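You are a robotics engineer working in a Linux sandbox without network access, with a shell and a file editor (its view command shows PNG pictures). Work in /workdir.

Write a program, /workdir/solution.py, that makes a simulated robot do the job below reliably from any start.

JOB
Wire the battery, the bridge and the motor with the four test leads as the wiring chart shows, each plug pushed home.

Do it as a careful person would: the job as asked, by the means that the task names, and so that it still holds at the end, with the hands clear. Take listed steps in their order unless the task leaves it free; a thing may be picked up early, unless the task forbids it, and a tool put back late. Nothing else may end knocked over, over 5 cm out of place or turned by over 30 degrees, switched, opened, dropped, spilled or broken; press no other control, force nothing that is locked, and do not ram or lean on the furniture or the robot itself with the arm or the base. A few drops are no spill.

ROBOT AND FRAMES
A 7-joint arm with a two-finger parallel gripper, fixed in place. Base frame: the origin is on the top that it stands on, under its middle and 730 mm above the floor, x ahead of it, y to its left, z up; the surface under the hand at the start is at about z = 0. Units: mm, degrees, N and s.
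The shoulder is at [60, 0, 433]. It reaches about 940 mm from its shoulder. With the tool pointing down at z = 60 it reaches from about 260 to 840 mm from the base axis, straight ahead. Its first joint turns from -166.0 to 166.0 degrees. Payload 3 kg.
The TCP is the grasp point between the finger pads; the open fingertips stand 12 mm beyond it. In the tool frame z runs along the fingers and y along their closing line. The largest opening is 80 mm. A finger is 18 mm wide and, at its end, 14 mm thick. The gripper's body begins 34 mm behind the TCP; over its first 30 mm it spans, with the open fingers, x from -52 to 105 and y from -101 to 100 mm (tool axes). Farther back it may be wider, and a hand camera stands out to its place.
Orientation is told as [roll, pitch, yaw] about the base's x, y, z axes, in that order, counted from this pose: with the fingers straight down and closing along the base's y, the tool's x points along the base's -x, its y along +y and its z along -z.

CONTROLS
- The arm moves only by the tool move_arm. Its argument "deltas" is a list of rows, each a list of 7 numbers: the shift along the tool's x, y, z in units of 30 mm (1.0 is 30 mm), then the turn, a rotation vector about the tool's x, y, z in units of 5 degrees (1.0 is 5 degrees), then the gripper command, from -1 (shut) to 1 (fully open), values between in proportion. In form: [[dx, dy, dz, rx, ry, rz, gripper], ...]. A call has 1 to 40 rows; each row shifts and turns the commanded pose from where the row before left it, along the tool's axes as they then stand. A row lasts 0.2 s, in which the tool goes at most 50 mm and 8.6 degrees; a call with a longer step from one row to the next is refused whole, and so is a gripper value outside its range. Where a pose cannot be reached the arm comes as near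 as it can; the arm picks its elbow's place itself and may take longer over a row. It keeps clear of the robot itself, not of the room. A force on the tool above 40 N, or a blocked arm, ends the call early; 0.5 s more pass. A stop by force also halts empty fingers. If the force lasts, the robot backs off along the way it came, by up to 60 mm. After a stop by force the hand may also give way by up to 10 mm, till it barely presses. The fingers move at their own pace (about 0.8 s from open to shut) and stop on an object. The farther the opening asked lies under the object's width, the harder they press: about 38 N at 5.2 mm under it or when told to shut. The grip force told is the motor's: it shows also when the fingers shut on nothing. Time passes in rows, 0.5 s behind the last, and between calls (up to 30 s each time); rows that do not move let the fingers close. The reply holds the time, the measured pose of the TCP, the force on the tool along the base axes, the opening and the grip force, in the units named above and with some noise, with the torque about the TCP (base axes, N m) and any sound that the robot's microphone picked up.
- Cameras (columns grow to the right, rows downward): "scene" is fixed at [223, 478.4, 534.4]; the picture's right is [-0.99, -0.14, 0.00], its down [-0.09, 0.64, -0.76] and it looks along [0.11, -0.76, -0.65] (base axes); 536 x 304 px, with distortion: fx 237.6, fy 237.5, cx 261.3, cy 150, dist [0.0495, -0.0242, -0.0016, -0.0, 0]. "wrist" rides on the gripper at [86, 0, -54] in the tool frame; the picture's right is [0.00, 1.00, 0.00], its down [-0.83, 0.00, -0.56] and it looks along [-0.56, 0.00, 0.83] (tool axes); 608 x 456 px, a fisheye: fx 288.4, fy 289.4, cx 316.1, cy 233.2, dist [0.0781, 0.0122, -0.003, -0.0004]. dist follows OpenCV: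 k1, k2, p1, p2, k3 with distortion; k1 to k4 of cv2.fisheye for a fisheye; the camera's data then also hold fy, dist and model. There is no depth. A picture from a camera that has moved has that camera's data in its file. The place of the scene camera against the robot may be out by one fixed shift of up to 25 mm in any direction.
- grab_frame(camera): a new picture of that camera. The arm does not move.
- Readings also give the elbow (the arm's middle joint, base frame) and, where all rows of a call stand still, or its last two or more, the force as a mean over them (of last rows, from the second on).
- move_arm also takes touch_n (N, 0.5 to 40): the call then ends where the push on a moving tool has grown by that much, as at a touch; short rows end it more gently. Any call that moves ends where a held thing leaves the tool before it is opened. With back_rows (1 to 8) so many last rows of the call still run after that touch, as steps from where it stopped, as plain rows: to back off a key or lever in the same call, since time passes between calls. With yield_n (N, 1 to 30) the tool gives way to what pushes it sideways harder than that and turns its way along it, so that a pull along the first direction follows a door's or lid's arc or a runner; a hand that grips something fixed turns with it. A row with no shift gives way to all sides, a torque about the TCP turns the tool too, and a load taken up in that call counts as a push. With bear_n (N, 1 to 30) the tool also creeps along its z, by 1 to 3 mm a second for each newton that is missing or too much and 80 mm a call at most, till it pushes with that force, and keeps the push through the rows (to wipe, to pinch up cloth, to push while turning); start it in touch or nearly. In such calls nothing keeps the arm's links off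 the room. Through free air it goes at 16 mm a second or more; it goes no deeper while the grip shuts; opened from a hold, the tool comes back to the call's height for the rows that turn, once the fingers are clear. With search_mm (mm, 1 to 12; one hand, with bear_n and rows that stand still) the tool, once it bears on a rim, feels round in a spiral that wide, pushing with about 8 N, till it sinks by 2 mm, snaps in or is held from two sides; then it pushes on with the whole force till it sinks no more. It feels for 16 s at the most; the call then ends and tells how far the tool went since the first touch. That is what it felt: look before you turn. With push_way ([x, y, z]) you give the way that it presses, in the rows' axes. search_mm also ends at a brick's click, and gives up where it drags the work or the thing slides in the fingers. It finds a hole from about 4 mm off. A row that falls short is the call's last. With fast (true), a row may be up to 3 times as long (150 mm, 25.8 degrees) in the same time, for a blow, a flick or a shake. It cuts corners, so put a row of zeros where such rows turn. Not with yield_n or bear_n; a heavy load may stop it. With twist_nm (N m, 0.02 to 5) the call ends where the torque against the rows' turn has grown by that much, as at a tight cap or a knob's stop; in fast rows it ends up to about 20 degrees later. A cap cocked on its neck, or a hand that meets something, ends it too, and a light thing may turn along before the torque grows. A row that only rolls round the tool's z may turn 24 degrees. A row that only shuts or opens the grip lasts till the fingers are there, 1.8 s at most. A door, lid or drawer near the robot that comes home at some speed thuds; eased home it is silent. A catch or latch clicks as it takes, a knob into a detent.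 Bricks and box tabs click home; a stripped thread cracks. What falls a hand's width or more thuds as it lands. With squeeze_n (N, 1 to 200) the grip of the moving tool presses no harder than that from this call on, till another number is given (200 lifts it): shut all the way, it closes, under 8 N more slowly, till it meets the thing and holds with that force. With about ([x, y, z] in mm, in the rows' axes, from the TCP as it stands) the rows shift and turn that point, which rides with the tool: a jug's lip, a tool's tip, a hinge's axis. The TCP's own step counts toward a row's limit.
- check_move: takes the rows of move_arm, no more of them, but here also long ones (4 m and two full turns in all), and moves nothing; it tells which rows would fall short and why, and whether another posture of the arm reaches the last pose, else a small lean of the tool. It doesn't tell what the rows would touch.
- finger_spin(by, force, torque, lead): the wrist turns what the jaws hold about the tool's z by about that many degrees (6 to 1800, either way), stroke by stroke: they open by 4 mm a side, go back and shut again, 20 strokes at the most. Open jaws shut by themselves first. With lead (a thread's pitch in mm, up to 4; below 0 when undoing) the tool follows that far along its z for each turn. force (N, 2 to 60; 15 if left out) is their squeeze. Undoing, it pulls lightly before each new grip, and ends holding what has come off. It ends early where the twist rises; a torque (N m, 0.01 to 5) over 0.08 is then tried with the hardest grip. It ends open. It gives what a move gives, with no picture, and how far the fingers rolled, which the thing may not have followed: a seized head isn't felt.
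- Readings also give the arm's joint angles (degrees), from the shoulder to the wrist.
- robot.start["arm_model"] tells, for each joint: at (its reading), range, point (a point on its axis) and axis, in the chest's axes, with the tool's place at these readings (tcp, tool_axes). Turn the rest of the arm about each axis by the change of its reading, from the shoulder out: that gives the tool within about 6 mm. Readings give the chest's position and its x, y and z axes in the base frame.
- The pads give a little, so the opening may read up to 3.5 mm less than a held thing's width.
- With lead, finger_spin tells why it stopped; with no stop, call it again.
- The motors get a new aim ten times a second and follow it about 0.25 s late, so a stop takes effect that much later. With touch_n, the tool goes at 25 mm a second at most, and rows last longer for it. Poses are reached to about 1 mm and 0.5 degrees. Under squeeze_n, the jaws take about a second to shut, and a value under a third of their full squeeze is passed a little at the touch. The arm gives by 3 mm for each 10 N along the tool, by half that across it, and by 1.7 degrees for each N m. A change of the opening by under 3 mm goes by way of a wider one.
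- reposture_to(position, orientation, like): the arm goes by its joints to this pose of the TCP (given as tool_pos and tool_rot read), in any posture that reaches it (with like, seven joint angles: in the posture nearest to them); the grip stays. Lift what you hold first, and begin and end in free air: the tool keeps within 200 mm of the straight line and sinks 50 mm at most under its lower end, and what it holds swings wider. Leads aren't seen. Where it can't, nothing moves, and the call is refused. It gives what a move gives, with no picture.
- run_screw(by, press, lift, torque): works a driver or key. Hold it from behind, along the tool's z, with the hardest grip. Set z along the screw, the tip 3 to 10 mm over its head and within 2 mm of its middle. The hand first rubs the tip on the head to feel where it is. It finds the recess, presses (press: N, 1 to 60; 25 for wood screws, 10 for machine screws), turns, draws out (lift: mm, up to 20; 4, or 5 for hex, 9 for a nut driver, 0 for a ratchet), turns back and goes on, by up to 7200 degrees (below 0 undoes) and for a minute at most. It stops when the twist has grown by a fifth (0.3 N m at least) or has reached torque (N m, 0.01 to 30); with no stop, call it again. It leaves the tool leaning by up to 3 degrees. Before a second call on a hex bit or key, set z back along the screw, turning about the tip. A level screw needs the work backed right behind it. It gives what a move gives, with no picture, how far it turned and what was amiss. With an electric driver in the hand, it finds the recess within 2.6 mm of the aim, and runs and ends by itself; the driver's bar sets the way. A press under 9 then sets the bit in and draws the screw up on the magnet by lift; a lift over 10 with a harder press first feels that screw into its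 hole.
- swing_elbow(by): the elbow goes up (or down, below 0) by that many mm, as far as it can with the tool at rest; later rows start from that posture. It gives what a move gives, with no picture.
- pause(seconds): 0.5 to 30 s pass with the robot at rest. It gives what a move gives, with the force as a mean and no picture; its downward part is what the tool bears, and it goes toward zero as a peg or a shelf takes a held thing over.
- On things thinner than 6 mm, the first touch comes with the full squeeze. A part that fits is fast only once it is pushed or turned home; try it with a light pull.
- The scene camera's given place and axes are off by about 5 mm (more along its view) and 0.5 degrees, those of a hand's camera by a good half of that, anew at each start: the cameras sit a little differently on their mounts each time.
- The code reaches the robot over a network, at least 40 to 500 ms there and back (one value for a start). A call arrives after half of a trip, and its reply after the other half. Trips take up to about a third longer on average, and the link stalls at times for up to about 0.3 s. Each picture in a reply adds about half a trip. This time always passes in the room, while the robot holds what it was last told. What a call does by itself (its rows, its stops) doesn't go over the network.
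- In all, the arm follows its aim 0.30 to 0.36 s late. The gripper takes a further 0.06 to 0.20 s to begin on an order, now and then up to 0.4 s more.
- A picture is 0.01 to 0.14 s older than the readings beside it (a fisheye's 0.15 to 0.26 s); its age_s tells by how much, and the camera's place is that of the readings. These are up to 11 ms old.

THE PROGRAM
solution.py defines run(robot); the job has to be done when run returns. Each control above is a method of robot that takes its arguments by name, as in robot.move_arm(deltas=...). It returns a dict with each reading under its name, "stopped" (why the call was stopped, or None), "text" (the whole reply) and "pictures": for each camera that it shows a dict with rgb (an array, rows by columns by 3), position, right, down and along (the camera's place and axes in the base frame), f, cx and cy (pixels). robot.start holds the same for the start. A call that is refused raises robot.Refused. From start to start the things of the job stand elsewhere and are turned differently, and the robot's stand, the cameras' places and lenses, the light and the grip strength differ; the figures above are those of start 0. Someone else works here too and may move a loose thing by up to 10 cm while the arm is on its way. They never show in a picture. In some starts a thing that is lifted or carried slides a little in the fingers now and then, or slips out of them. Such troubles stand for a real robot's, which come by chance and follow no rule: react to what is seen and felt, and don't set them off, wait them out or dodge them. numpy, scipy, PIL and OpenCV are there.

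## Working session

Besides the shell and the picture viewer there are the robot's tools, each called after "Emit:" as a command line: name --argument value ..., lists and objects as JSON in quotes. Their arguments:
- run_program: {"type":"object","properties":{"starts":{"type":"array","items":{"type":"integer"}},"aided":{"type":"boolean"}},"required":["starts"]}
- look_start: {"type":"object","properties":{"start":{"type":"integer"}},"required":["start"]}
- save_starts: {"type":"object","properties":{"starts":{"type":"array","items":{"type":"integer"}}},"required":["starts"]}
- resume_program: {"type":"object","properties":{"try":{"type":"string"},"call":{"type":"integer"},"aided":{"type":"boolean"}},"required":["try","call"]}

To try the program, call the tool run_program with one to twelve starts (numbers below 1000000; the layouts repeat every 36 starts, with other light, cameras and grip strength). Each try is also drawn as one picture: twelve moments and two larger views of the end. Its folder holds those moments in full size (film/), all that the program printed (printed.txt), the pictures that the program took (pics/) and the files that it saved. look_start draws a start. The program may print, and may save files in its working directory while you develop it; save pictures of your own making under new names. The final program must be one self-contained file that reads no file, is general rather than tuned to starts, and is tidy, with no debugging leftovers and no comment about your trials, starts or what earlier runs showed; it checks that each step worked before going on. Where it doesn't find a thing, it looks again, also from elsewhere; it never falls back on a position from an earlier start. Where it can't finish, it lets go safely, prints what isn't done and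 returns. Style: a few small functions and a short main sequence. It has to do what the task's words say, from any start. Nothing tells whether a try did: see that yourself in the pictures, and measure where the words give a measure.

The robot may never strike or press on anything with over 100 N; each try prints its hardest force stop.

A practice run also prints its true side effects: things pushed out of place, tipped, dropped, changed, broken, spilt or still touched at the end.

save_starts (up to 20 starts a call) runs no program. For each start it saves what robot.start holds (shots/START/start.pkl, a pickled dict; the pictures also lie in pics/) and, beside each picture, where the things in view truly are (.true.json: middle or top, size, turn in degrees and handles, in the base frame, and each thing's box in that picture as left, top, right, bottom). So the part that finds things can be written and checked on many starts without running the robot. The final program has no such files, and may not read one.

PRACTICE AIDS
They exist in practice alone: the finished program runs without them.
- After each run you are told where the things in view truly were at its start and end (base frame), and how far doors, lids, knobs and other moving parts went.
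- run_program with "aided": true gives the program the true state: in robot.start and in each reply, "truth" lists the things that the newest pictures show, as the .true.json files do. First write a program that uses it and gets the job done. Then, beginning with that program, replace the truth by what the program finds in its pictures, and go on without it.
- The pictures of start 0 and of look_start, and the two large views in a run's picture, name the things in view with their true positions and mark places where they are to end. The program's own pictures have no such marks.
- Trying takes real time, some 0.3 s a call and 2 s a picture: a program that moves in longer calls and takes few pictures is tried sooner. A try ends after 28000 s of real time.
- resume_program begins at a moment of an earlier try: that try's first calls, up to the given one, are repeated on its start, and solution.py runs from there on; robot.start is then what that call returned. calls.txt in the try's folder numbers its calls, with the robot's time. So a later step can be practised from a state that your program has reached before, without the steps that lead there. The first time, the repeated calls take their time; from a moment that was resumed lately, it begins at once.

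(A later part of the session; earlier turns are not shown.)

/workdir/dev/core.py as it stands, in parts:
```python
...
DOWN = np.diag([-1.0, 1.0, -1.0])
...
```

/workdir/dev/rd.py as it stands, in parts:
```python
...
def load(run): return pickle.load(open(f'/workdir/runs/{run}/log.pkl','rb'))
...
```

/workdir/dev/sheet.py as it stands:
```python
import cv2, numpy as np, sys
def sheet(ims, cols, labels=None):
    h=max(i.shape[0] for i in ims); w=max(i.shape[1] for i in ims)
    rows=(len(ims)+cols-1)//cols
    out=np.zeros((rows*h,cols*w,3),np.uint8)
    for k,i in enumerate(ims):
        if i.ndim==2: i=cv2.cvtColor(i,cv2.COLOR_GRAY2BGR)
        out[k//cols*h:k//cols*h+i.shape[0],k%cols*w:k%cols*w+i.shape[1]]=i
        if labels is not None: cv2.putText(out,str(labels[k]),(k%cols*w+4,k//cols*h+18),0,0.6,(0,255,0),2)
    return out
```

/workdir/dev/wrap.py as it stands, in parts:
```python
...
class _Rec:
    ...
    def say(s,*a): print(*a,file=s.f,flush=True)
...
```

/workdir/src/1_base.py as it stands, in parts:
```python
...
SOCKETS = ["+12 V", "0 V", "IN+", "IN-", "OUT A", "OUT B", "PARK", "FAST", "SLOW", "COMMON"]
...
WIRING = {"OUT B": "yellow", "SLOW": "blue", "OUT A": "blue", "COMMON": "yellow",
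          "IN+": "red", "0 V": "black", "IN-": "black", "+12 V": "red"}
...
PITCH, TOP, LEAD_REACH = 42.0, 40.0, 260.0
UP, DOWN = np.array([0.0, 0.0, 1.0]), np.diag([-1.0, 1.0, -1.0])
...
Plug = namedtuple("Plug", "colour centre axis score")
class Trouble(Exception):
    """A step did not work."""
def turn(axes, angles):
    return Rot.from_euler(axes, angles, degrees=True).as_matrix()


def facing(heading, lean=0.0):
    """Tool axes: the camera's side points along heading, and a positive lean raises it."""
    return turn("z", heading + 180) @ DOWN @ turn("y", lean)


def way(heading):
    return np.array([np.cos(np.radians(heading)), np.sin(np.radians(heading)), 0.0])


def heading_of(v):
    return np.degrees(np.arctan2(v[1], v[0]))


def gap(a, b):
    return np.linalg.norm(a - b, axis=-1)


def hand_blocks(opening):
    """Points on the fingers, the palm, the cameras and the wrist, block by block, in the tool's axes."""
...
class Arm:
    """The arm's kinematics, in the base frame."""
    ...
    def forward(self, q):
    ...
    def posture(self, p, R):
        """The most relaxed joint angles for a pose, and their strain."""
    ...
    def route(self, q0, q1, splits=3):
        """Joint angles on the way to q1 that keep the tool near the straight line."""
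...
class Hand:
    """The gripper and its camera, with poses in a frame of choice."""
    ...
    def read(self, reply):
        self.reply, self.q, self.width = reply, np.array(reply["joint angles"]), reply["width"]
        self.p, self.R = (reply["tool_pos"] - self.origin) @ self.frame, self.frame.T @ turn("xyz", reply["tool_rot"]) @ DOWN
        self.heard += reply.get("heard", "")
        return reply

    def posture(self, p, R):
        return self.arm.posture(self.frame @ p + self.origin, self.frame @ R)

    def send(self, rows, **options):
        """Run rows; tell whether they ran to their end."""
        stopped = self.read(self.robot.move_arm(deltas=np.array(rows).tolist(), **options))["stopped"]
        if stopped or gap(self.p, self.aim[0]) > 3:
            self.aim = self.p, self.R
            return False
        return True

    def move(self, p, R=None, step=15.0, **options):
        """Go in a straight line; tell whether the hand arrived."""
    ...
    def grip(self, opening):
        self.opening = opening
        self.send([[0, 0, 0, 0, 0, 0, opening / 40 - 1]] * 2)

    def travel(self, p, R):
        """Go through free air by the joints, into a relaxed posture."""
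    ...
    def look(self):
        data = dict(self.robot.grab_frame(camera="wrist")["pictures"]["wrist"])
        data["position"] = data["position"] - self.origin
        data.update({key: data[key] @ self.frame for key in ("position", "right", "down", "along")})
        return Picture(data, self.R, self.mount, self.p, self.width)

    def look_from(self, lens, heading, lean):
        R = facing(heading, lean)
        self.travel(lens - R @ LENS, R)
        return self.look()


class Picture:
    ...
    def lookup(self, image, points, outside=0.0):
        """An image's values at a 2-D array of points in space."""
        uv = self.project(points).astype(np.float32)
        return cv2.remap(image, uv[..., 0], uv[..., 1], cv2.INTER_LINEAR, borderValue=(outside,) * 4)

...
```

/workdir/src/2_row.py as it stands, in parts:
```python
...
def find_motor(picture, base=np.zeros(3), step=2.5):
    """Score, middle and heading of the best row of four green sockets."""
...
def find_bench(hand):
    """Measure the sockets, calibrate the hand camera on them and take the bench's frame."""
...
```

```bash
cd /workdir/src
cat > 3_bench.py <<'EOF'
class Bench:
    """What stands and lies on the bench."""

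    def __init__(self, sockets, base):
        self.sockets, self.base = dict(zip(SOCKETS, sockets)), base
        self.boxes = [(sockets[first, 0] - 26, sockets[last, 0] + 26) for first, last in ((0, 1), (2, 5), (6, 9))]
        self.seated, self.plugs, self.views = set(), [], []

    def height(self, points):
        """How high the fixed things and the seated plugs reach under these points, with a margin."""
        x, y = points[..., 0], points[..., 1]
        height = np.maximum((y > 55) * (2 * (y - 55) + TOP), (np.hypot(x - self.base[0], y - self.base[1]) < 250) * 110)
        for left, right in self.boxes:
            height = np.maximum(height, ((x > left - 3) & (x < right + 3) & (np.abs(y) < 41)) * (TOP + 1))
            height = np.maximum(height, ((np.abs(x - (left + right) / 2) < 12) & (np.abs(y) < 60)) * 6)
        for name in self.seated:
            height = np.maximum(height, (np.hypot(x - self.sockets[name][0], y) < 13) * 84)
        return height

    def is_clear(self, p, R, opening, wanted=None):
        """Whether the hand fits there without touching a fixed thing or another plug."""
        points = p + np.concatenate(hand_blocks(opening)) @ R.T
        low = points[points[:, 2] < 60]
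        for plug in self.plugs:
            if wanted is None or gap(plug.centre, wanted.centre) > 10:
                nearest = plug.centre + np.outer(((low - plug.centre) @ plug.axis).clip(-12, 12), plug.axis)
                if ((gap(low[:, :2], nearest[:, :2]) < 8) & (low[:, 2] < nearest[:, 2] + 6)).any():
                    return False
        return (points[:, 2] > self.height(points)).all()

    def clutter(self, centre, heading, along, across):
        """The share of a rectangle's grid that the surveys show covered by leads."""
        points = centre + np.stack(np.meshgrid(along, across, [0.0]), -1)[:, :, 0] @ turn("z", heading).T
        return np.mean([view.lookup(view.leads, points).mean() for view in self.views])


EOF
cat > 4_see.py <<'EOF'
def tints(picture):
    """How much each pixel looks like the plastic of each lead, from 0 to 1."""
    log = np.log(cv2.GaussianBlur(picture.rgb, (0, 0), 0.6) + 12)
    r, g, b = np.moveaxis(log - np.median(log[20:280:4, 100:500:4], (0, 1)), -1, 0)
    grey = (r + g + b) / 3
    size = int(26 * picture.data["f"] / picture.position[2]) | 1
    dark = cv2.morphologyEx(grey, cv2.MORPH_BLACKHAT, cv2.getStructuringElement(cv2.MORPH_ELLIPSE, (size, size)))
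    red, blue, yellow = (r - g - 0.6 * np.abs(g - b)) / 0.55, (b - r) / 0.45, (g - b - 0.6 * np.abs(r - g)) / 0.45
    black = dark / 0.55 - 1.5 * np.maximum(np.maximum(red, blue), yellow).clip(0)
    return np.clip(np.stack([red, black, blue, yellow], -1) * 1.2 - 0.2, 0, 1).astype(np.float32)


def survey(hand, bench, x):
    """Look at the bench around x from two sides."""
    lenses = [((x - 90, -270, 340), 8), ((x + 90, -140, 340), 28)]
    lenses.sort(key=lambda view: abs(view[0][0] - hand.p[0]))
    bench.views = [hand.look_from(np.array(lens), -90, lean) for lens, lean in lenses]
    for view in bench.views:
        view.leads = tints(view).max(-1)
    bench.plugs = find_plugs(bench)


EOF
cat > 5_act.py <<'EOF'
def leaning_grip(plug):
    heading = heading_of(plug.axis)
    return plug.centre * [1, 1, 0] - 8 * way(heading) + 16.5 * UP, facing(heading, 45)


def pick_cost(hand, bench, plug, wanted):
    """How awkward the leaning grip is on a plug that lies so; infinite where it cannot be taken."""
    p, R = leaning_grip(plug)
    if plug.centre[2] > 10 or abs(plug.axis[2]) > 0.2 or plug.axis[1] > 0.35 or not bench.is_clear(p, R, 26, wanted):
        return np.inf
    strain = hand.posture(p, R)[1]
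    return strain if strain < 3.5 else np.inf


def lies_free(bench, plug):
    return bench.clutter(plug.centre * [1, 1, 0], heading_of(plug.axis), np.arange(-14, 15, 2), np.r_[-26:-11:2, 12:27:2]) < 0.04


def free_place(hand, bench, plug, socket):
    """A clear place in front of the socket where the plug would lie ready for the leaning grip."""
    anchors = [bench.sockets[name] for name in bench.seated if WIRING[name] == plug.colour]
    options = []
    for dx, y, heading in product(range(-200, 201, 20), range(-150, -271, -20), range(-130, -49, 20)):
        centre = np.array([bench.sockets[socket][0] + dx, y, 6.0])
        if all(gap(centre - 25 * way(heading), anchor) < LEAD_REACH for anchor in anchors):
            clutter = bench.clutter(centre, heading, np.arange(-45, 40, 3), np.arange(-33, 34, 3))
            cost = 100 * clutter + gap(centre, bench.sockets[socket]) / 200 + gap(centre, plug.centre) / 300 + abs(heading + 90) / 60
            options.append((cost, Plug(plug.colour, centre, way(heading), 1)))
    for _, place in sorted(options, key=lambda option: option[0]):
        if pick_cost(hand, bench, place, plug) < 2.5:
            return place
    raise Trouble("there is no free place for the plug")


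def upright_grip(plug, flip, skew, lean, along):
    R = facing(heading_of(plug.axis) + flip + skew, lean)
    reach = 12 * R[2, 2] - 9 * abs(R[2, 0])
    return plug.centre + along * plug.axis - 8 * R[:, 2] * [1, 1, 0] - (reach + 1.5) * UP, R


def plan_shift(hand, bench, plug, place):
    """The cost and the manner of the best grip from above for laying the plug at its place."""
    options = []
    for manner in product((0, 180), (0, -25, 25), (0, -20, 20, 40), (0, -7, 7)):
        p, R = upright_grip(plug, *manner)
        clutter = bench.clutter(p * [1, 1, 0] + (plug.centre[2] - 4) * UP, heading_of(R[:, 0]), np.arange(-10, 11, 2), np.r_[-26:-9:2, 10:27:2])
        options.append((8 * clutter + np.abs(manner[1:]) @ [1 / 15, 1 / 20, 1 / 20], manner))
    best = (np.inf, None)
    for cost, manner in sorted(options):
        poses = [upright_grip(end, *manner) for end in (plug, place)]
        if cost < best[0] and all(bench.is_clear(p, R, 26, plug) for p, R in poses):
            (q0, strain0), (q1, strain1) = [hand.posture(p, R) for p, R in poses]
            if cost + (strain0 + strain1) / 2 + abs(q1[6] - q0[6]) / 100 < best[0]:
                best = (cost + (strain0 + strain1) / 2 + abs(q1[6] - q0[6]) / 100, manner)
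    return best


def take(hand, bench, plug, grip):
    """Look at the plug from close by, and grip it as grip(plug) says."""
    p, R = grip(plug)
    hand.opening = 26
    hand.travel(p + 90 * UP - 45 * R[:, 2] * [1, 1, 0], R)
    plug = look_closely(hand, bench, plug)
    p, R = grip(plug)
    if not bench.is_clear(p, R, 26, plug):
        raise Trouble("the plug has moved")
    if not hand.move(p + 25 * UP, R) or (not hand.move(p, step=2.5, touch_n=5) and hand.p[2] > p[2] + 3.5):
        raise Trouble("something is in the fingers' way")
    hand.grip(0)
    if not 8 < hand.width < 13:
        raise Trouble("the fingers did not close on the plug")
    return plug


def lift(hand):
    hand.move(hand.aim[0] + (120 - hand.p[2]) * UP)
    if hand.width < 8:
        raise Trouble("the plug slipped out")


def lay_down(hand, p, R, axis):
    """Bring the held plug down pin first, so that its lead trails behind it, and let go."""
    hand.travel(p * [1, 1, 0] - 45 * axis + 120 * UP, R)
    hand.move(p - 45 * axis + 50 * UP)
    hand.move(p - 8 * axis + 14 * UP)
    hand.move(p + UP, step=2.5, touch_n=4)
    hand.grip(26)
    hand.move(hand.aim[0] + 90 * UP)


def make_ready(hand, bench, colour, socket):
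    """A plug of this colour that lies ready for the leaning grip; one is laid so if need be."""
    plugs = [plug for plug in bench.plugs if plug.colour == colour]
    if not plugs:
        raise Trouble(f"no loose {colour} plug was seen")
    for plug in plugs:
        if lies_free(bench, plug) and pick_cost(hand, bench, plug, plug) < np.inf:
            return plug
    places = [free_place(hand, bench, plug, socket) for plug in plugs]
    (cost, manner), plug, place = min(((plan_shift(hand, bench, *pair), *pair) for pair in zip(plugs, places)), key=lambda plan: plan[0][0])
    say('shift', np.round(plug.centre), round(heading_of(plug.axis)), '->', place.centre, round(heading_of(place.axis)), manner, cost)
    if manner is None:
        raise Trouble(f"no {colour} plug can be reached")
    take(hand, bench, plug, lambda seen: upright_grip(seen, *manner))
    hand.look()
    lift(hand)
    lay_down(hand, *upright_grip(place, *manner), place.axis)
    bench.plugs = [other for other in bench.plugs if other is not plug]
    return place


def plug_in(hand, bench, socket, held):
    """Push the held plug home; held is the middle of its body in the tool's axes."""
    seat = bench.sockets[socket] + 15 * UP
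    options = [(hand.posture(seat - R @ held, R)[1] + abs(heading + 90) / 40, heading) for heading in range(-130, -49, 10)
               for R in [facing(heading, -45)] if bench.is_clear(seat - R @ held - 4 * UP, R, 20)]
    R = facing(min(options, default=(0, -90))[1], -45)
    p = seat - R @ held
    hand.travel(p + 75 * UP - 45 * R[:, 2] * [1, 1, 0], R)
    hand.move(p + 60 * UP)
    hand.move(p + 24 * UP, step=8)
    hand.look()
    if hand.width < 8:
        raise Trouble("the plug slipped out")
    hand.heard = ""
    hand.move(p - 8 * UP, step=1, touch_n=18)
    say('insert', socket, 'depth', round(hand.p[2] - p[2], 1), hand.heard)
    if "snap" not in hand.heard:
        hand.send([[0, 0, 0, 0, 0, 0, -1]] * 5, bear_n=20, search_mm=6, push_way=(-UP @ R).tolist())
        say('search', round(hand.p[2] - p[2], 1), hand.heard, hand.reply['text'])
    hand.look()
    if "snap" not in hand.heard:
        raise Trouble("the plug did not go home")
    hand.grip(22)
    bench.seated.add(socket)
    hand.move(hand.p - 50 * R[:, 2], step=8)
    hand.move(hand.aim[0] + 60 * UP)


def wire(hand, bench, socket):
    colour = WIRING[socket]
    survey(hand, bench, 150 if colour in ("red", "black") else 370)
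    plug = take(hand, bench, make_ready(hand, bench, colour, socket), leaning_grip)
    held = (plug.centre * [1, 1, 0] + 6 * UP - hand.p) @ hand.R * [1, 0, 1]
    say('held', held)
    hand.look()
    lift(hand)
    plug_in(hand, bench, socket, held)


def let_go(hand, bench, socket):
    """Lay a plug that is still held on the bench, and raise the open hand."""
    if hand.opening == 0 and hand.width > 8 and hand.p[2] > 30:
        hand.move(hand.p * [1, 1, 0] + 130 * UP)
        place = free_place(hand, bench, Plug(WIRING[socket], hand.p, UP, 1), socket)
        lay_down(hand, *leaning_grip(place), place.axis)
    hand.grip(26)
    hand.move(hand.p * [1, 1, 0] + max(150, hand.p[2]) * UP)


def run(robot):
    hand = Hand(robot)
    bench = find_bench(hand)
    fails = 0
    for socket in WIRING:
        for attempt in range(3):
            try:
                say('==', socket)
                wire(hand, bench, socket)
                break
            except Trouble as trouble:
                say('TROUBLE', trouble)
                fails += 1
                let_go(hand, bench, socket)
        if fails > 5:
            break
    survey(hand, bench, 150)
    survey(hand, bench, 370)
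    print(len(bench.seated), fails)
EOF
cat > stub.py <<'EOF'


_look = Hand.look
def _look2(hand):
    picture = _look(hand)
    truth = hand.robot.log[-1][2].get('truth') or []
    picture.true = [Plug(t['name'].split()[0], (np.array(t['centre']) - hand.origin) @ hand.frame - 2 * way(t['yaw'] + 90) @ hand.frame, way(t['yaw'] + 90) @ hand.frame, t['tilt']) for t in truth if 'plug' in t['name']]
    hand.robot.log[-1][1].update(origin=hand.origin, frame=hand.frame, mount=hand.mount)
    return picture
Hand.look = _look2
def find_plugs(bench):
    out = []
    for view in bench.views:
        for t in view.true:
            if t.score > 30 and all(gap(t.centre, o.centre) > 3 for o in out):
                out.append(t)
    say('plugs', *[f"{t.colour[:3]}{np.round(t.centre).astype(int)}{heading_of(t.axis):.0f}/{t.score}" for t in out])
    bench.views[0].data = bench.views[0].data
    ROBOT[0].log[-1][1].update(sockets=np.array(list(bench.sockets.values())), seated=set(bench.seated))
    return out
def look_closely(hand, bench, plug):
    seen = [t for t in hand.look().true if t.colour == plug.colour and gap(t.centre, plug.centre) < 25]
    if not seen:
        raise Trouble("the plug is not where it was")
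    t = min(seen, key=lambda t: gap(t.centre, plug.centre))
    say('close', np.round(t.centre - plug.centre, 1), round(wrap(heading_of(t.axis) - heading_of(plug.axis))), t.score)
    return t
def wrap(a): return (a + 180) % 360 - 180
ROBOT = []
_run0 = run
def run(robot):
    ROBOT[:] = [robot]
    _run0(robot)
EOF
sed -i 's/bench.views\[0\].data = bench.views\[0\].data//' stub.py
cat 1_base.py 2_row.py 3_bench.py 4_see.py 5_act.py stub.py ../dev/wrap.py > ../solution.py; cd ..; python - <<'EOF'
import solution as s, pickle, numpy as np, time
print([len(b) for b in s.hand_blocks(26)])
st=pickle.load(open('shots/17/start.pkl','rb'))
a=s.Arm(st); q0=np.array(st['joint angles'])
for k in (17,7,0,22,35):
    st=pickle.load(open(f'shots/{k}/start.pkl','rb')); a=s.Arm(st); q0=np.array(st['joint angles'])
    sc,m,h=max((s.find_motor(s.Picture(d)) for d in st['pictures'].values()),key=lambda f:f[0])
    R=s.facing(h-90,15); p=m*[1,1,0]+s.turn('z',h)@[-240,-60,40]-R@(s.LENS+s.SIGHT*350)
    t=time.time(); q1,_=a.posture(p,R); r=np.array(a.route(q0,q1)); print(k,sc,time.time()-t,q0,st['tool_pos']); print(np.c_[r,a.forward(r)[0]].round())
EOF
```

```text
[56, 44, 34, 56, 44, 34, 390, 44, 34, 152, 212]
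17 0.24976298 0.07901215553283691 [  8.3 -51.3 105.4 113.9  57.1  63.7  87.7] [-260.8, 495.4, 276.8]
[[   2.  -22.  116.  136.   26.   22.   71. -164.  502.  282.]
 [ -12.  -12.  125.  143.   20.   10.   48. -115.  505.  284.]
 [  43.    9.   59.  142.  -15.   18.   46.  -67.  509.  287.]
 [  87.   11.   -2.  123.  -13.   56.  -41.  128.  521.  297.]]
7 0.24283743 0.07787442207336426 [ 10.9 -44.9 103.8 113.1  49.5  64.3  93.1] [-276.3, 487.1, 318.4]
[[   9.  -20.  109.  134.   25.   29.   70. -180.  499.  313.]
 [   2.  -11.  111.  140.   19.   20.   49. -132.  505.  310.]
 [  42.    7.   62.  140.   -7.   24.   43.  -84.  511.  307.]
 [  88.   13.   -0.  121.  -13.   57.  -39.  108.  534.  297.]]
0 0.30775976 0.03972125053405762 [ 3.130e+01  3.300e+00  8.000e-01  1.344e+02 -1.000e-01  4.240e+01
  3.220e+01] [490.6, 269.8, 308.6]
[[ 37.   5.   2. 133. -14.  53. -40. 449. 280. 297.]]
22 0.23469448 0.13370847702026367 [  8.1 -50.9 104.7 114.   56.5  64.1  87.2] [-254.5, 498.8, 282.9]
[[  -4.  -19.  120.  136.   26.   19.   66. -155.  513.  286.]
 [ -22.  -11.  134.  142.   32.    8.   35. -106.  520.  288.]
 [  46.   11.   54.  140.  -11.   18.   40.  -57.  526.  290.]
 [  85.   16.   -1.  116.  -13.   58.  -42.  140.  554.  297.]]
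35 0.24658728 0.10165834426879883 [ 51.2 -51.1  66.3 157.3  53.3  62.7  74.6] [-84.1, 325.2, 318.0]
[[ 55. -25.  50. 156.  35.  46.  39. -33. 374. 313.]
 [ 65. -10.  30. 148.  17.  44.   9.  18. 424. 307.]
 [ 88.  12.  -2. 123. -13.  56. -39. 120. 523. 297.]]
```

Emit:
run_program --starts '[0,7,19]' --aided true

```text
start 0: the program ran to its end; ended at 267 s after 152 calls; force stops 0; side effects: none; picture: runs/009_start0/film.png
truly, at the start (base frame, mm): red test lead middle [230.0, 216.0, 2.0]; red test plug middle [330.0, 144.0, 6.0], turned -116.0 degrees; red test plug middle [348.0, 181.0, 6.0], turned -116.0 degrees; black test lead middle [349.0, 256.0, 2.0]; black test plug middle [464.0, 213.0, 6.0], turned -101.0 degrees; black test plug middle [471.0, 254.0, 6.0], turned -101.0 degrees; blue test lead middle [707.0, 161.0, 2.0]; blue test plug middle [585.0, 171.0, 6.0], turned 76.0 degrees; blue test plug middle [596.0, 211.0, 6.0], turned 76.0 degrees; yellow test lead middle [709.0, 242.0, 2.0]; yellow test plug middle [588.0, 263.0, 6.0], turned 71.0 degrees; yellow test plug middle [602.0, 302.0, 6.0], turned 71.0 degrees; wiring chart middle [443.0, 562.0, 133.0], turned 0.0 degrees
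truly, at the end (base frame, mm): red test lead middle [230.0, 216.0, 2.0]; red test plug middle [330.0, 144.0, 6.0], turned -116.0 degrees; red test plug middle [348.0, 181.0, 6.0], turned -116.0 degrees; black test lead middle [349.0, 256.0, 2.0]; black test plug middle [464.0, 213.0, 6.0], turned -101.0 degrees; black test plug middle [471.0, 254.0, 6.0], turned -101.0 degrees; blue test lead middle [637.0, 302.0, 31.0]; blue test plug middle [714.0, 383.0, 53.0], turned -180.0 degrees; blue test plug middle [518.0, 163.0, 8.0], turned 53.0 degrees; yellow test lead middle [538.0, 305.0, 28.0]; yellow test plug middle [516.0, 383.0, 53.0], turned 178.0 degrees; yellow test plug middle [595.0, 366.0, 6.0], turned 8.0 degrees; wiring chart middle [443.0, 562.0, 133.0], turned 0.0 degrees
2 6

start 7: the program crashed; ended at 2 s after 4 calls; force stops 0; side effects: none; picture: runs/009_start7/film.png
truly, at the start (base frame, mm): red test lead middle [-23.0, 256.0, 3.0]; red test plug middle [81.0, 325.0, 6.0], turned -44.0 degrees; red test plug middle [49.0, 352.0, 6.0], turned -47.0 degrees; black test lead middle [30.0, 343.0, 2.0]; black test plug middle [106.0, 442.0, 6.0], turned -24.0 degrees; black test plug middle [65.0, 457.0, 6.0], turned -33.0 degrees; blue test lead middle [341.0, 665.0, 4.0]; blue test plug middle [339.0, 543.0, 6.0], turned 169.0 degrees; blue test plug middle [298.0, 550.0, 6.0], turned 169.0 degrees; yellow test lead middle [308.0, 607.0, 2.0]; yellow test plug middle [193.0, 564.0, 6.0], turned 101.0 degrees; yellow test plug middle [185.0, 606.0, 6.0], turned 101.0 degrees; wiring chart middle [-56.0, 759.0, 133.0], turned 45.0 degrees
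truly, at the end (base frame, mm): red test lead middle [-23.0, 256.0, 3.0]; red test plug middle [81.0, 325.0, 6.0], turned -44.0 degrees; red test plug middle [49.0, 352.0, 6.0], turned -47.0 degrees; black test lead middle [30.0, 343.0, 2.0]; black test plug middle [106.0, 442.0, 6.0], turned -24.0 degrees; black test plug middle [65.0, 457.0, 6.0], turned -33.0 degrees; blue test lead middle [341.0, 665.0, 4.0]; blue test plug middle [339.0, 543.0, 6.0], turned 169.0 degrees; blue test plug middle [298.0, 550.0, 6.0], turned 169.0 degrees; yellow test lead middle [308.0, 607.0, 2.0]; yellow test plug middle [193.0, 564.0, 6.0], turned 101.0 degrees; yellow test plug middle [185.0, 606.0, 6.0], turned 101.0 degrees
Traceback (most recent call last):
  File "solution.py", line 643, in run
    try: _run(r)
         ~~~~^^^
  File "solution.py", line 621, in run
    _run0(robot)
    ~~~~~^^^^^^^
  File "solution.py", line 572, in run
    bench = find_bench(hand)
  File "solution.py", line 344, in find_bench
    pictures.append(hand.look_from([x, y, TOP] - facing(heading, lean) @ SIGHT * distance, heading, lean))
                    ~~~~~~~~~~~~~~^^^^^^^^^^^^^^^^^^^^^^^^^^^^^^^^^^^^^^^^^^^^^^^^^^^^^^^^^^^^^^^^^^^^^^^
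  File "solution.py", line 195, in look_from
    self.travel(lens - R @ LENS, R)
    ~~~~~~~~~~~^^^^^^^^^^^^^^^^^^^^
  File "solution.py", line 184, in travel
    raise Trouble("the arm did not get to its place")
<run_path>.Trouble: the arm did not get to its place

start 19: the program ran to its end; ended at 347 s after 188 calls; force stops 0; side effects: none; picture: runs/009_start19/film.png
truly, at the start (base frame, mm): red test lead middle [193.0, -359.0, 2.0]; red test plug middle [159.0, -477.0, 6.0], turned 174.0 degrees; red test plug middle [200.0, -481.0, 6.0], turned 174.0 degrees; black test lead middle [282.0, -278.0, 2.0]; black test plug middle [252.0, -397.0, 6.0], turned 176.0 degrees; black test plug middle [293.0, -400.0, 6.0], turned 176.0 degrees; blue test lead middle [190.0, -672.0, 3.0]; blue test plug middle [131.0, -565.0, 6.0], turned 19.0 degrees; blue test plug middle [172.0, -552.0, 6.0], turned 20.0 degrees; yellow test lead middle [221.0, -604.0, 3.0]; yellow test plug middle [262.0, -489.0, 6.0], turned -29.0 degrees; yellow test plug middle [299.0, -509.0, 6.0], turned -29.0 degrees
truly, at the end (base frame, mm): red test lead middle [193.0, -359.0, 2.0]; red test plug middle [159.0, -477.0, 6.0], turned 174.0 degrees; red test plug middle [200.0, -481.0, 6.0], turned 174.0 degrees; black test lead middle [282.0, -278.0, 2.0]; black test plug middle [252.0, -397.0, 6.0], turned 176.0 degrees; black test plug middle [293.0, -400.0, 6.0], turned 176.0 degrees; blue test lead middle [287.0, -717.0, 32.0]; blue test plug middle [383.0, -714.0, 56.0], turned 66.0 degrees; blue test plug middle [171.0, -653.0, 6.0], turned 94.0 degrees; yellow test lead middle [372.0, -587.0, 52.0]; yellow test plug middle [383.0, -516.0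, 54.0], turned 90.0 degrees; yellow test plug middle [339.0, -478.0, 6.0], turned -1.0 degrees; wiring chart middle [556.0, -484.0, 133.0], turned -86.0 degrees
2 6
```

```bash
cd /workdir; for r in runs/009*; do echo $r; grep -v '^[0-9]' $r/trace.txt | grep -v '^plugs' | cut -c1-200; done
```

```text
runs/009_start0
== OUT B
shift [ 369. -121.    6.] 161 -> [ 294.20661706 -230.            6.        ] -90 (0, 0, 0, 0) 1.4587070391136987
close [0. 0. 0.] 0 90
close [ 0.9 -2.6  1. ] -46 90
held [-1.65534622 -0.         12.79151254]
insert OUT B depth -0.4 snap
== SLOW
close [0. 0. 0.] 0 90
held [-1.44407835  0.         12.5956477 ]
insert SLOW depth -0.5 snap
== OUT A
shift [ 369. -160.    6.] 47 -> [ 312.31913784 -210.            6.        ] -90 (180, 0, 0, 0) 1.140474358496686
close [0. 0. 0.] 0 90
close [17.2  8.2  0. ] -158 90
held [-1.40912504 -0.         12.34763644]
reposture_to REFUSED it found no way there; nothing moved
TROUBLE the arm did not get to its place
== OUT A
shift [ 315. -216.    9.] 161 -> [ 372.31913784 -210.            6.        ] -90 (0, 0, 20, -7) 2.831786042678698
close [0. 0. 0.] 0 77
TROUBLE the fingers did not close on the plug
== OUT A
shift [ 306. -220.    8.] 152 -> [ 372.31913784 -210.            6.        ] -90 (0, 0, 20, -7) 2.8406965948941965
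close [0. 0. 0.] 0 83
TROUBLE the fingers did not close on the plug
== COMMON
shift [374. -19.   6.] 98 -> [ 473.32978327 -210.            6.        ] -90 None inf
TROUBLE no yellow plug can be reached
== COMMON
shift [374. -19.   6.] 98 -> [ 473.32978327 -210.            6.        ] -90 None inf
TROUBLE no yellow plug can be reached
== COMMON
shift [374. -19.   6.] 98 -> [ 473.32978327 -210.            6.        ] -90 None inf
TROUBLE no yellow plug can be reached
real 371.18132877349854
runs/009_start19
== OUT B
shift [ 269. -122.    6.] 151 -> [ 174.09559569 -270.            6.        ] -90 (0, 0, 0, 0) 1.678616388902673
close [0. 0. 0.] 0 90
close [-2.   0.7  1. ] -23 86
held [-1.29851825  0.         13.38842603]
insert OUT B depth 0.6 
search -1.5 snap clock: 92.3
tool_pos: [372.1, -516.5, 63.4]
tool_rot: [0.5, -45.9, 0.9]
wrist_force: [-0.4, 0.0, 1.1]
mean force: [-2.08, 2.79, 10.02]
ft_torque: [-0.05, 0.13, 0.0]
width: 11.3
gripper_force: 30.1
joint angles: [-69.7, 48.4, 4.5, 108.7, 86.1, 38.8, -146.3]
elbow: [166.0, -271.3, 581.2]
joints allow a turn about the tool's z of: [260.0, -60.0]
the tool went since the first touch: [-0.3, 0.0, -2.0]
chest position: [0.1, 0.1, 433.1]
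chest axes: [[1.0, 0.0, 0.0], [0.0, 1.0, 0.0], [0.0, 0.0, 1.0]]
heard: snap
stopped in row 5: it sank and bears again, or is held from two sides; the commanded pose is now the measured one
== SLOW
close [0. 0. 0.] 0 90
held [-1.60231066  0.         12.66196532]
insert SLOW depth 0.4 snap
== OUT A
shift [ 328. -185.    6.] 51 -> [ 392.18358681 -210.            6.        ] -90 (0, 0, 0, 0) 1.2954560059475686
close [0. 0. 0.] 0 90
close [-0.5  3.9 -0. ] 26 90
TROUBLE the plug has moved
== OUT A
shift [ 392. -206.    6.] -64 -> [ 332.18358681 -210.            6.        ] -90 (180, 0, 0, 0) 0.41530373130073084
close [0. 0. 0.] 0 90
close [ 2.9  6.3 -0. ] 15 90
TROUBLE the plug has moved
== OUT A
shift [ 335. -204.    6.] -75 -> [ 432.18358681 -210.            6.        ] -90 (180, 0, 0, 0) 0.1975736123106546
close [0. 0. 0.] 0 90
close [ 0.4  0.  -0. ] -1 90
held [-0.56295308  0.         12.30655607]
insert OUT A depth 14.1 
search 12.4  clock: 291.3
tool_pos: [375.4, -470.0, 77.1]
tool_rot: [-0.3, -44.9, -11.6]
wrist_force: [-4.5, -1.6, 8.4]
mean force: [0.19, -0.05, 7.78]
ft_torque: [-0.11, 0.09, -0.02]
width: 10.9
gripper_force: 30.8
joint angles: [-62.1, 41.6, 1.8, 119.0, 111.1, 33.6, -155.0]
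elbow: [189.9, -240.8, 614.3]
joints allow a turn about the tool's z of: [360.0, -60.0]
the tool went since the first touch: [0.7, 2.1, -1.6]
chest position: [0.1, 0.2, 433.1]
chest axes: [[1.0, 0.0, 0.0001], [0.0, 1.0, -0.0001], [-0.0001, 0.0001, 1.0]]
TROUBLE the plug did not go home
== COMMON
shift [258. -44.   6.] 179 -> [ 374.02777999 -210.            6.        ] -90 None inf
TROUBLE no yellow plug can be reached
== COMMON
shift [258. -44.   6.] 179 -> [ 374.02777999 -210.            6.        ] -90 None inf
TROUBLE no yellow plug can be reached
== COMMON
shift [258. -44.   6.] 179 -> [ 374.02777999 -210.            6.        ] -90 None inf
TROUBLE no yellow plug can be reached
real 525.5752506256104
runs/009_start7
reposture_to REFUSED it found no way there; nothing moved
reposture_to REFUSED it found no way there; nothing moved
reposture_to REFUSED it found no way there; nothing moved
real 4.701169490814209
```

```bash
cd /workdir; ls -la --time-style=full-iso runs/009*/trace.txt runs/009*/solution.py; cat runs/009_start7/trace.txt | cut -c1-200; cut -c1-190 runs/009_start0/trace.txt | sed -n 12,125p | grep -v grab_frame
```

```text
-rw-r--r-- 1 agent agent 30704 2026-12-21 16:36:18.041446165 +0000 runs/009_start0/solution.py
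-rw-r--r-- 1 agent agent 17244 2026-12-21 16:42:32.282175880 +0000 runs/009_start0/trace.txt
-rw-r--r-- 1 agent agent 30704 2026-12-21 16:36:17.824617044 +0000 runs/009_start19/solution.py
-rw-r--r-- 1 agent agent 23215 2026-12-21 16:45:06.410174382 +0000 runs/009_start19/trace.txt
-rw-r--r-- 1 agent agent 30704 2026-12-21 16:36:18.006117134 +0000 runs/009_start7/solution.py
-rw-r--r-- 1 agent agent   298 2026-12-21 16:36:25.726179444 +0000 runs/009_start7/trace.txt
1 1.9 move3  [-276.4,487.7,379.5] [0.1,0.1,0.1] F[0.9,-0.3,-0.1] w80.2/0 q[14,-45,96,110,48,72,94]  
reposture_to REFUSED it found no way there; nothing moved
reposture_to REFUSED it found no way there; nothing moved
reposture_to REFUSED it found no way there; nothing moved
real 4.701169490814209
== OUT B
13 24.3 repo  [501.3,190.1,274.6] [-0.1,7.9,89.7] F[0.2,0.3,-0.4] w80.1/0 q[20,4,5,138,-12,41,-56]  
15 27.2 repo  [681.4,293.3,252.0] [-0.1,27.9,90.1] F[0.6,0.1,0.4] w80.1/0 q[33,45,-2,78,-23,74,-49]  
plugs red[ 107 -238    6]-26/90 red[ 125 -201    6]-26/90 bla[ 241 -170    6]-11/90 bla[ 248 -129    6]-11/90 blu[ 366 -212    6]166/90 blu[ 377 -172    6]166/90 yel[ 369 -121    6]161/90 ye
shift [ 369. -121.    6.] 161 -> [ 294.20661706 -230.            6.        ] -90 (0, 0, 0, 0) 1.4587070391136987
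17 34.0 repo  [590.0,262.2,106.9] [0.0,0.0,-18.9] F[0.0,0.3,0.5] w80.1/0 q[29,39,-2,115,3,25,43]  
close [0. 0. 0.] 0 90
19 36.0 move5  [590.4,262.1,41.6] [0.0,0.0,-18.9] F[0.1,-0.2,0.0] w26.1/0 q[28,49,-2,111,4,20,43]  
20 38.8 move10 {'touch_n': 5} [589.9,262.1,16.7] [0.0,0.0,-18.9] F[0.5,0.8,-0.2] w26.1/0 q[28,52,-2,109,4,19,43]  
21 40.1 move2  [589.8,262.1,16.6] [0.0,0.0,-18.9] F[0.6,-0.1,-0.2] w11.3/37 q[28,52,-2,109,4,19,43]  {'mean force': [0.16, 0.03, -0.18]}
23 42.6 move7  [589.8,262.3,120.6] [0.0,0.0,-18.9] F[1.2,-0.3,0.4] w11.3/38 q[29,37,-2,116,3,27,43]  
24 46.2 repo  [515.4,197.8,119.7] [-0.2,-0.2,89.8] F[-0.2,0.7,-0.3] w11.3/38 q[25,28,-1,136,2,16,-68]  
25 47.8 move4  [514.9,197.8,66.1] [-0.2,-0.2,90.1] F[0.9,-0.7,-0.4] w11.3/38 q[24,37,0,132,2,10,-68]  
26 49.4 move4  [515.6,161.5,30.1] [-0.2,-0.2,90.1] F[-0.6,0.2,0.5] w11.3/38 q[19,42,0,132,0,6,-71]  
27 51.6 move7 {'touch_n': 4} [515.6,153.7,16.9] [-0.2,-0.2,90.1] F[-0.5,0.2,0.1] w11.3/38 q[18,45,0,131,0,4,-72]  
28 52.9 move2  [515.6,153.7,16.8] [-0.2,-0.2,90.1] F[-0.5,-0.2,-1.3] w26.3/0 q[18,45,0,131,0,4,-72]  {'mean force': [0.0, -0.34, 0.17]}
29 54.9 move6  [515.6,154.0,107.2] [-0.1,-0.2,90.1] F[-0.3,0.2,0.0] w26.3/0 q[19,29,0,138,2,13,-73]  
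30 57.1 repo  [515.5,192.7,106.4] [-0.1,44.9,90.1] F[-0.3,-1.3,-0.9] w26.3/0 q[37,40,-3,115,-40,61,-25]  
close [ 0.9 -2.6  1. ] -46 90
32 59.6 move8  [522.5,156.4,41.3] [-0.4,45.1,43.6] F[0.7,0.0,-0.7] w26.3/0 q[26,55,-2,97,-13,72,-11]  
33 62.4 move10 {'touch_n': 5} [521.9,156.2,16.2] [-0.3,45.1,43.7] F[0.3,0.3,0.5] w26.3/0 q[26,58,-2,95,-13,70,-11]  
34 64.0 move2  [521.8,156.2,16.2] [-0.3,45.1,43.7] F[0.3,0.0,-0.4] w11.3/38 q[26,58,-2,95,-13,70,-11]  {'mean force': [0.1, -0.09, 0.2]}
held [-1.65534622 -0.         12.79151254]
36 66.4 move7  [521.6,156.2,120.3] [-0.3,45.0,43.7] F[0.0,0.2,-0.9] w11.3/38 q[26,44,-2,102,-13,77,-12]  
37 69.5 repo  [519.0,248.0,129.8] [36.2,-11.7,71.0] F[-0.5,0.6,-0.3] w11.3/38 q[23,38,-3,112,37,60,-83]  
38 72.2 repo  [516.0,340.9,138.1] [0.4,-44.9,89.8] F[-0.8,0.1,0.3] w11.3/38 q[27,33,4,123,93,36,-144]  
39 73.5 move3  [514.9,372.2,123.7] [-0.2,-45.0,90.3] F[-0.3,-0.5,-0.2] w11.3/38 q[29,37,6,119,95,33,-145]  
40 75.3 move5  [515.8,372.1,87.3] [-0.2,-45.0,90.3] F[0.1,-0.2,0.1] w11.3/38 q[29,43,6,115,98,33,-149]  
42 82.9 move32 {'touch_n': 18} [516.2,372.6,63.0] [-0.3,-45.1,90.3] F[0.7,1.4,1.2] w11.2/38 q[29,46,6,113,100,33,-152] stopped in row 32: the force on the tool changed by as much as was ask 
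insert OUT B depth -0.4 snap
44 84.5 move2  [515.2,372.5,63.1] [-0.3,-45.1,90.3] F[0.2,1.0,-0.2] w22.2/0 q[29,46,6,113,100,33,-152]  {'mean force': [0.11, 0.21, 0.14]}
45 86.7 move7  [514.5,337.3,98.2] [-0.3,-45.1,90.3] F[-0.4,0.1,-0.2] w22.2/0 q[26,39,5,120,96,35,-151]  
46 88.3 move4  [514.7,337.1,158.4] [-0.3,-45.0,90.3] F[0.7,-0.7,0.6] w22.2/0 q[26,30,5,125,91,35,-143]  
== SLOW
47 90.6 repo  [508.1,263.7,216.6] [10.2,-22.3,92.3] F[-0.3,0.7,0.0] w22.2/0 q[22,18,4,131,39,39,-101]  
48 92.7 repo  [501.5,190.5,274.8] [0.0,8.2,90.1] F[0.1,0.2,0.5] w22.2/0 q[26,5,-1,138,-11,41,-57]  
50 95.7 repo  [680.9,293.5,252.2] [0.0,27.8,90.1] F[0.0,-0.3,0.0] w22.2/0 q[33,45,-2,78,-23,74,-49]  
plugs red[ 107 -238    6]-26/90 red[ 125 -201    6]-26/90 bla[ 241 -170    6]-11/90 bla[ 248 -129    6]-11/90 blu[ 366 -212    6]166/90 blu[ 377 -172    6]166/90 yel[374 -20   6]99/90
52 98.5 repo  [625.9,160.9,106.5] [0.0,45.2,-14.3] F[0.2,0.2,-0.2] w22.2/0 q[9,61,2,72,15,89,18]  
close [0. 0. 0.] 0 90
54 100.6 move5  [593.8,168.4,42.0] [0.0,45.2,-14.2] F[-0.3,-0.4,-0.2] w26.4/0 q[10,64,2,77,16,81,17]  
55 103.4 move10 {'touch_n': 5} [594.6,168.5,15.7] [0.0,45.2,-14.2] F[-0.9,-0.5,0.2] w26.4/0 q[10,68,2,74,16,80,17]  
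56 105.0 move2  [594.6,168.5,15.9] [0.0,45.2,-14.2] F[0.6,-0.2,0.2] w11.0/38 q[10,68,2,74,16,80,17]  {'mean force': [0.0, -0.11, 0.18]}
held [-1.44407835  0.         12.5956477 ]
58 107.3 move7  [594.9,168.5,119.1] [0.0,45.2,-14.2] F[0.0,0.1,0.6] w11.0/37 q[9,54,3,83,16,85,18]  
59 112.1 repo  [712.7,341.4,138.3] [0.0,-45.0,90.1] F[-0.8,0.2,0.2] w11.0/38 q[15,54,8,85,60,42,-118]  
60 113.5 move3  [712.5,372.8,123.0] [0.0,-44.9,90.0] F[-0.5,0.6,0.1] w11.0/38 q[18,58,9,81,60,40,-116]  
61 115.2 move5  [712.2,372.3,87.4] [0.1,-44.9,90.0] F[-0.5,0.5,-0.7] w11.0/38 q[17,63,10,77,60,39,-118]  
63 122.6 move32 {'touch_n': 18} [714.2,372.9,62.5] [-0.4,-45.3,90.4] F[-1.1,-0.4,12.7] w11.0/38 q[17,67,10,74,60,38,-119]  {'heard': 'snap'}
insert SLOW depth -0.5 snap
65 124.6 move2  [714.2,372.9,62.4] [-0.5,-45.3,90.4] F[-0.2,-0.9,-0.2] w22.3/0 q[17,67,10,74,60,38,-119]  {'mean force': [0.01, -0.39, 0.2]}
66 126.8 move7  [712.8,337.9,90.9] [0.2,-45.2,89.9] F[1.1,0.1,0.0] w22.3/0 q[14,61,10,81,60,40,-121]  
67 128.4 move4  [712.8,337.8,150.7] [0.2,-45.2,89.9] F[-0.3,-0.1,0.0] w22.3/0 q[13,53,10,86,58,41,-117]  
== OUT A
68 130.5 repo  [697.1,315.3,200.9] [12.5,-14.9,96.9] F[-0.5,-0.5,-0.5] w22.3/0 q[19,50,5,77,16,63,-84]  
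69 132.4 repo  [681.3,293.7,251.9] [0.1,28.1,90.3] F[-0.6,0.3,1.0] w22.3/0 q[33,45,-2,77,-23,74,-49]  
71 135.3 repo  [501.5,190.5,274.6] [-0.1,8.0,90.0] F[0.3,-0.4,-0.4] w22.3/0 q[22,4,3,138,-12,41,-56]  
plugs red[ 107 -238    6]-26/90 red[ 125 -201    6]-26/90 bla[ 241 -170    6]-11/90 bla[ 248 -129    6]-11/90 blu[ 369 -160    6]47/90 yel[374 -20   6]99/90
shift [ 369. -160.    6.] 47 -> [ 312.31913784 -210.            6.        ] -90 (180, 0, 0, 0) 1.140474358496686
73 138.5 repo  [591.0,222.6,106.1] [0.1,0.3,46.9] F[0.0,0.7,0.1] w22.3/0 q[23,38,0,118,0,24,-24]  
close [0. 0. 0.] 0 90
75 140.4 move5  [590.9,222.2,40.7] [0.0,0.2,47.0] F[-0.4,0.3,0.6] w26.4/0 q[23,47,0,114,0,19,-24]  
76 143.2 move10 {'touch_n': 5} [590.9,223.2,16.4] [0.0,0.2,47.0] F[-0.1,-0.6,-1.4] w26.4/0 q[23,51,0,112,-1,17,-24]  
77 144.8 move2  [590.8,223.2,16.3] [0.0,0.2,47.0] F[-0.1,-0.4,0.0] w11.3/37 q[23,51,0,112,-1,17,-24]  {'mean force': [0.15, -0.01, 0.16]}
79 147.2 move7  [590.5,222.9,118.9] [0.0,0.2,47.0] F[0.1,-0.2,0.5] w11.3/38 q[22,36,1,119,-1,25,-24]  
80 151.0 repo  [533.7,217.9,120.0] [-0.2,0.0,-89.7] F[-0.5,1.1,0.1] w11.3/38 q[49,33,-21,129,31,22,92]  
81 152.6 move4  [533.3,217.7,67.1] [-0.1,0.0,-90.2] F[0.2,0.2,-0.5] w11.3/38 q[45,41,-15,126,35,18,90]  
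82 154.1 move4  [534.0,181.4,30.4] [-0.2,0.1,-90.1] F[0.4,-0.3,-0.3] w11.3/38 q[38,45,-11,125,38,13,83]  
83 156.3 move7 {'touch_n': 4} [533.6,173.1,16.9] [-0.1,0.1,-90.1] F[-0.3,0.9,0.2] w11.3/39 q[36,47,-10,124,38,12,82]  
84 157.7 move2  [533.6,173.1,16.8] [-0.1,0.0,-90.1] F[-0.1,0.1,0.6] w26.0/0 q[36,47,-10,124,38,12,82]  {'mean force': [-0.03, 0.36, -0.33]}
85 159.7 move6  [533.7,173.4,107.5] [-0.1,0.1,-90.1] F[0.4,0.1,-0.3] w26.0/0 q[44,33,-19,132,33,19,87]  
86 162.1 repo  [533.7,192.3,106.9] [-16.8,12.6,1.4] F[0.5,0.4,0.4] w26.0/0 q[37,37,-12,119,-4,44,26]  
87 164.3 repo  [533.4,212.5,106.1] [-0.3,45.1,89.8] F[-0.5,-0.1,0.6] w26.0/0 q[38,43,-3,109,-38,63,-27]  
close [17.2  8.2  0. ] -158 90
89 170.7 move27  [553.9,173.4,41.2] [-0.3,45.2,-68.2] F[0.2,0.2,0.0] w26.0/0 q[7,49,2,111,59,51,25]  
90 173.5 move10 {'touch_n': 5} [553.9,174.0,15.7] [-0.2,45.1,-68.0] F[0.3,0.0,0.2] w26.0/0 q[6,53,2,109,59,50,24]  
91 175.1 move2  [553.8,174.0,15.7] [-0.3,45.2,-68.0] F[-0.7,0.5,0.5] w11.0/38 q[6,53,2,109,59,50,24]  {'mean force': [0.02, 0.0, 0.53]}
held [-1.40912504 -0.         12.34763644]
93 177.4 move7  [553.4,174.1,119.5] [-0.1,45.1,-68.0] F[-0.9,0.2,0.4] w11.0/38 q[7,37,2,118,56,55,30]  
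reposture_to REFUSED it found no way there; nothing moved
TROUBLE the arm did not get to its place
94 179.0 move1  [553.7,173.8,130.2] [-0.1,45.1,-68.1] F[-0.8,-0.6,-0.4] w11.0/38 q[7,36,1,119,56,55,31]  
95 181.3 repo  [543.5,199.4,125.5] [3.4,32.6,14.1] F[0.4,0.6,-0.4] w11.0/38 q[21,42,-1,104,8,67,2]  
96 183.6 repo  [533.1,225.6,120.0] [-0.3,45.0,89.9] F[0.4,-0.1,0.0] w11.7/38 q[38,42,-3,108,-37,65,-27]  
97 185.1 move4  [533.6,226.0,66.0] [-0.2,45.0,89.9] F[0.9,-0.9,-0.6] w11.4/38 q[38,50,-3,104,-38,62,-25]  
98 186.7 move4  [534.1,189.0,30.0] [-0.1,45.0,89.9] F[0.3,0.6,-0.5] w11.4/38 q[37,53,-5,106,-40,57,-24]  
99 188.9 move7 {'touch_n': 4} [534.0,181.4,17.9] [-0.2,45.0,89.9] F[0.1,-0.2,-0.8] w11.4/37 q[36,54,-5,106,-41,56,-23]  
100 190.3 move2  [534.0,181.4,17.9] [-0.1,45.0,89.9] F[0.0,-0.1,-0.3] w26.1/0 q[36,54,-5,106,-41,56,-23]  {'mean force': [-0.41, 0.02, 0.1]}
101 192.3 move6  [533.2,180.3,107.7] [-0.2,45.0,89.9] F[0.3,-0.4,0.6] w26.1/0 q[36,41,-4,113,-40,60,-27]  
102 193.4 move2  [533.4,180.2,107.6] [-0.1,45.0,89.9] F[0.6,-0.3,-0.1] w26.1/0 q[36,41,-4,113,-40,60,-27]  {'mean force': [-0.44, 0.11, 0.3]}
103 194.8 move3  [533.3,179.6,149.7] [-0.1,45.0,89.9] F[0.5,0.1,-0.4] w26.1/0 q[36,35,-4,116,-39,63,-29]  
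== OUT A
104 196.7 repo  [501.0,190.8,274.3] [-0.1,7.8,90.2] F[-0.5,-0.3,1.0] w26.1/0 q[24,4,1,138,-11,41,-57]  
```

View /workdir/runs/009_start0/film.png

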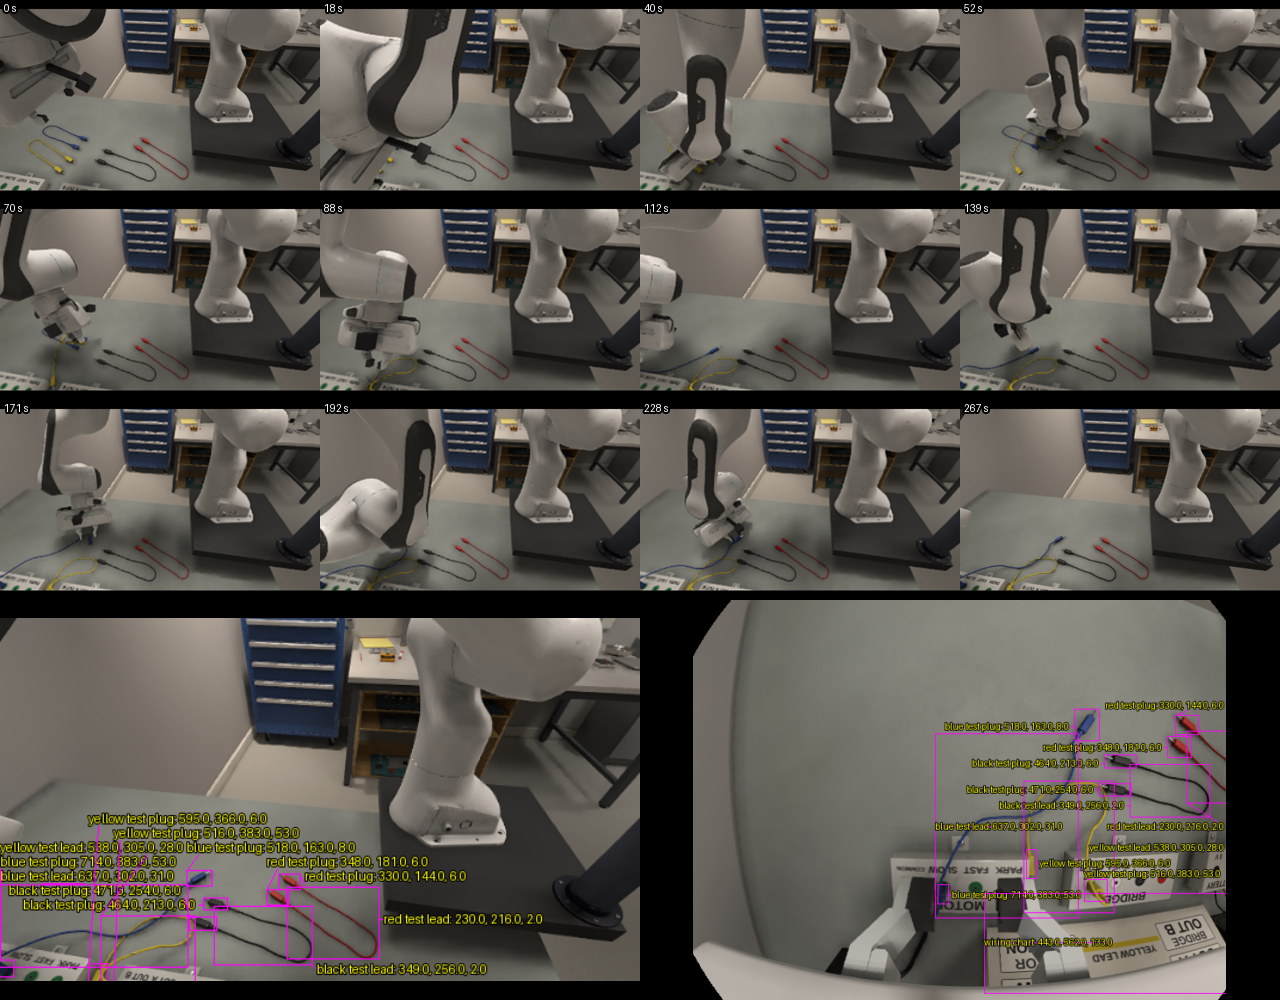

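```bash
cd /workdir; cat > dev/rd.py <<'EOF'
import pickle, sys, numpy as np, cv2
sys.path.insert(0,'/workdir/dev')
from sheet import sheet
import glob
def lib():
    import types
    m=types.ModuleType('lib'); m.say=lambda *a:None
    exec(''.join(open(f).read() for f in sorted(glob.glob('/workdir/src/[0-9]_*.py'))),m.__dict__)
    return m
L=lib(); globals().update({k:v for k,v in L.__dict__.items() if not k.startswith('__')})
def load(run): return pickle.load(open(f'/workdir/runs/{run}/log.pkl','rb'))
def shots(run):
    out=[]; log=load(run); info=[k for n,k,r in log if 'sockets' in k]
    for i,(n,k,r) in enumerate(log):
        if 'tool_pos' in r: last=r
        if n=='grab_frame' and 'wrist' in r['pictures'] and 'frame' in k:
            o,F=k['origin'],k['frame']; d=dict(r['pictures']['wrist']); d['position']=d['position']-o
            d.update({key:d[key]@F for key in ('position','right','down','along')})
            p=Picture(d,F.T@turn('xyz',last['tool_rot'])@DOWN,k['mount'],(last['tool_pos']-o)@F,last['width']); p.i=i; p.k=k; p.run=run
            p.true=[Plug(t['name'].split()[0],(np.array(t['centre'])-o)@F-2*way(t['yaw']+90)@F,way(t['yaw']+90)@F,t['tilt']) for t in r.get('truth') or [] if 'plug' in t['name']]
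            p.truth=r.get('truth'); out.append(p)
    return out
def bgr(p,g=0.75): return (255*(p.rgb[...,::-1]/255)**g).astype(np.uint8)
def contact(run,ids=None,cols=4,s=0.65,name='/workdir/dev/a.png'):
    P=[p for p in shots(run) if ids is None or p.i in ids]
    cv2.imwrite(name,sheet([cv2.resize(bgr(p),None,fx=s,fy=s,interpolation=cv2.INTER_AREA) for p in P],cols,[p.i for p in P]))
EOF
cd dev; python -c "
from rd import *
contact('009_start0',[14,18,22,31,35,41,43,49,53,62,70,72,74,88,92,106])
"
```

```text
(no output)
```

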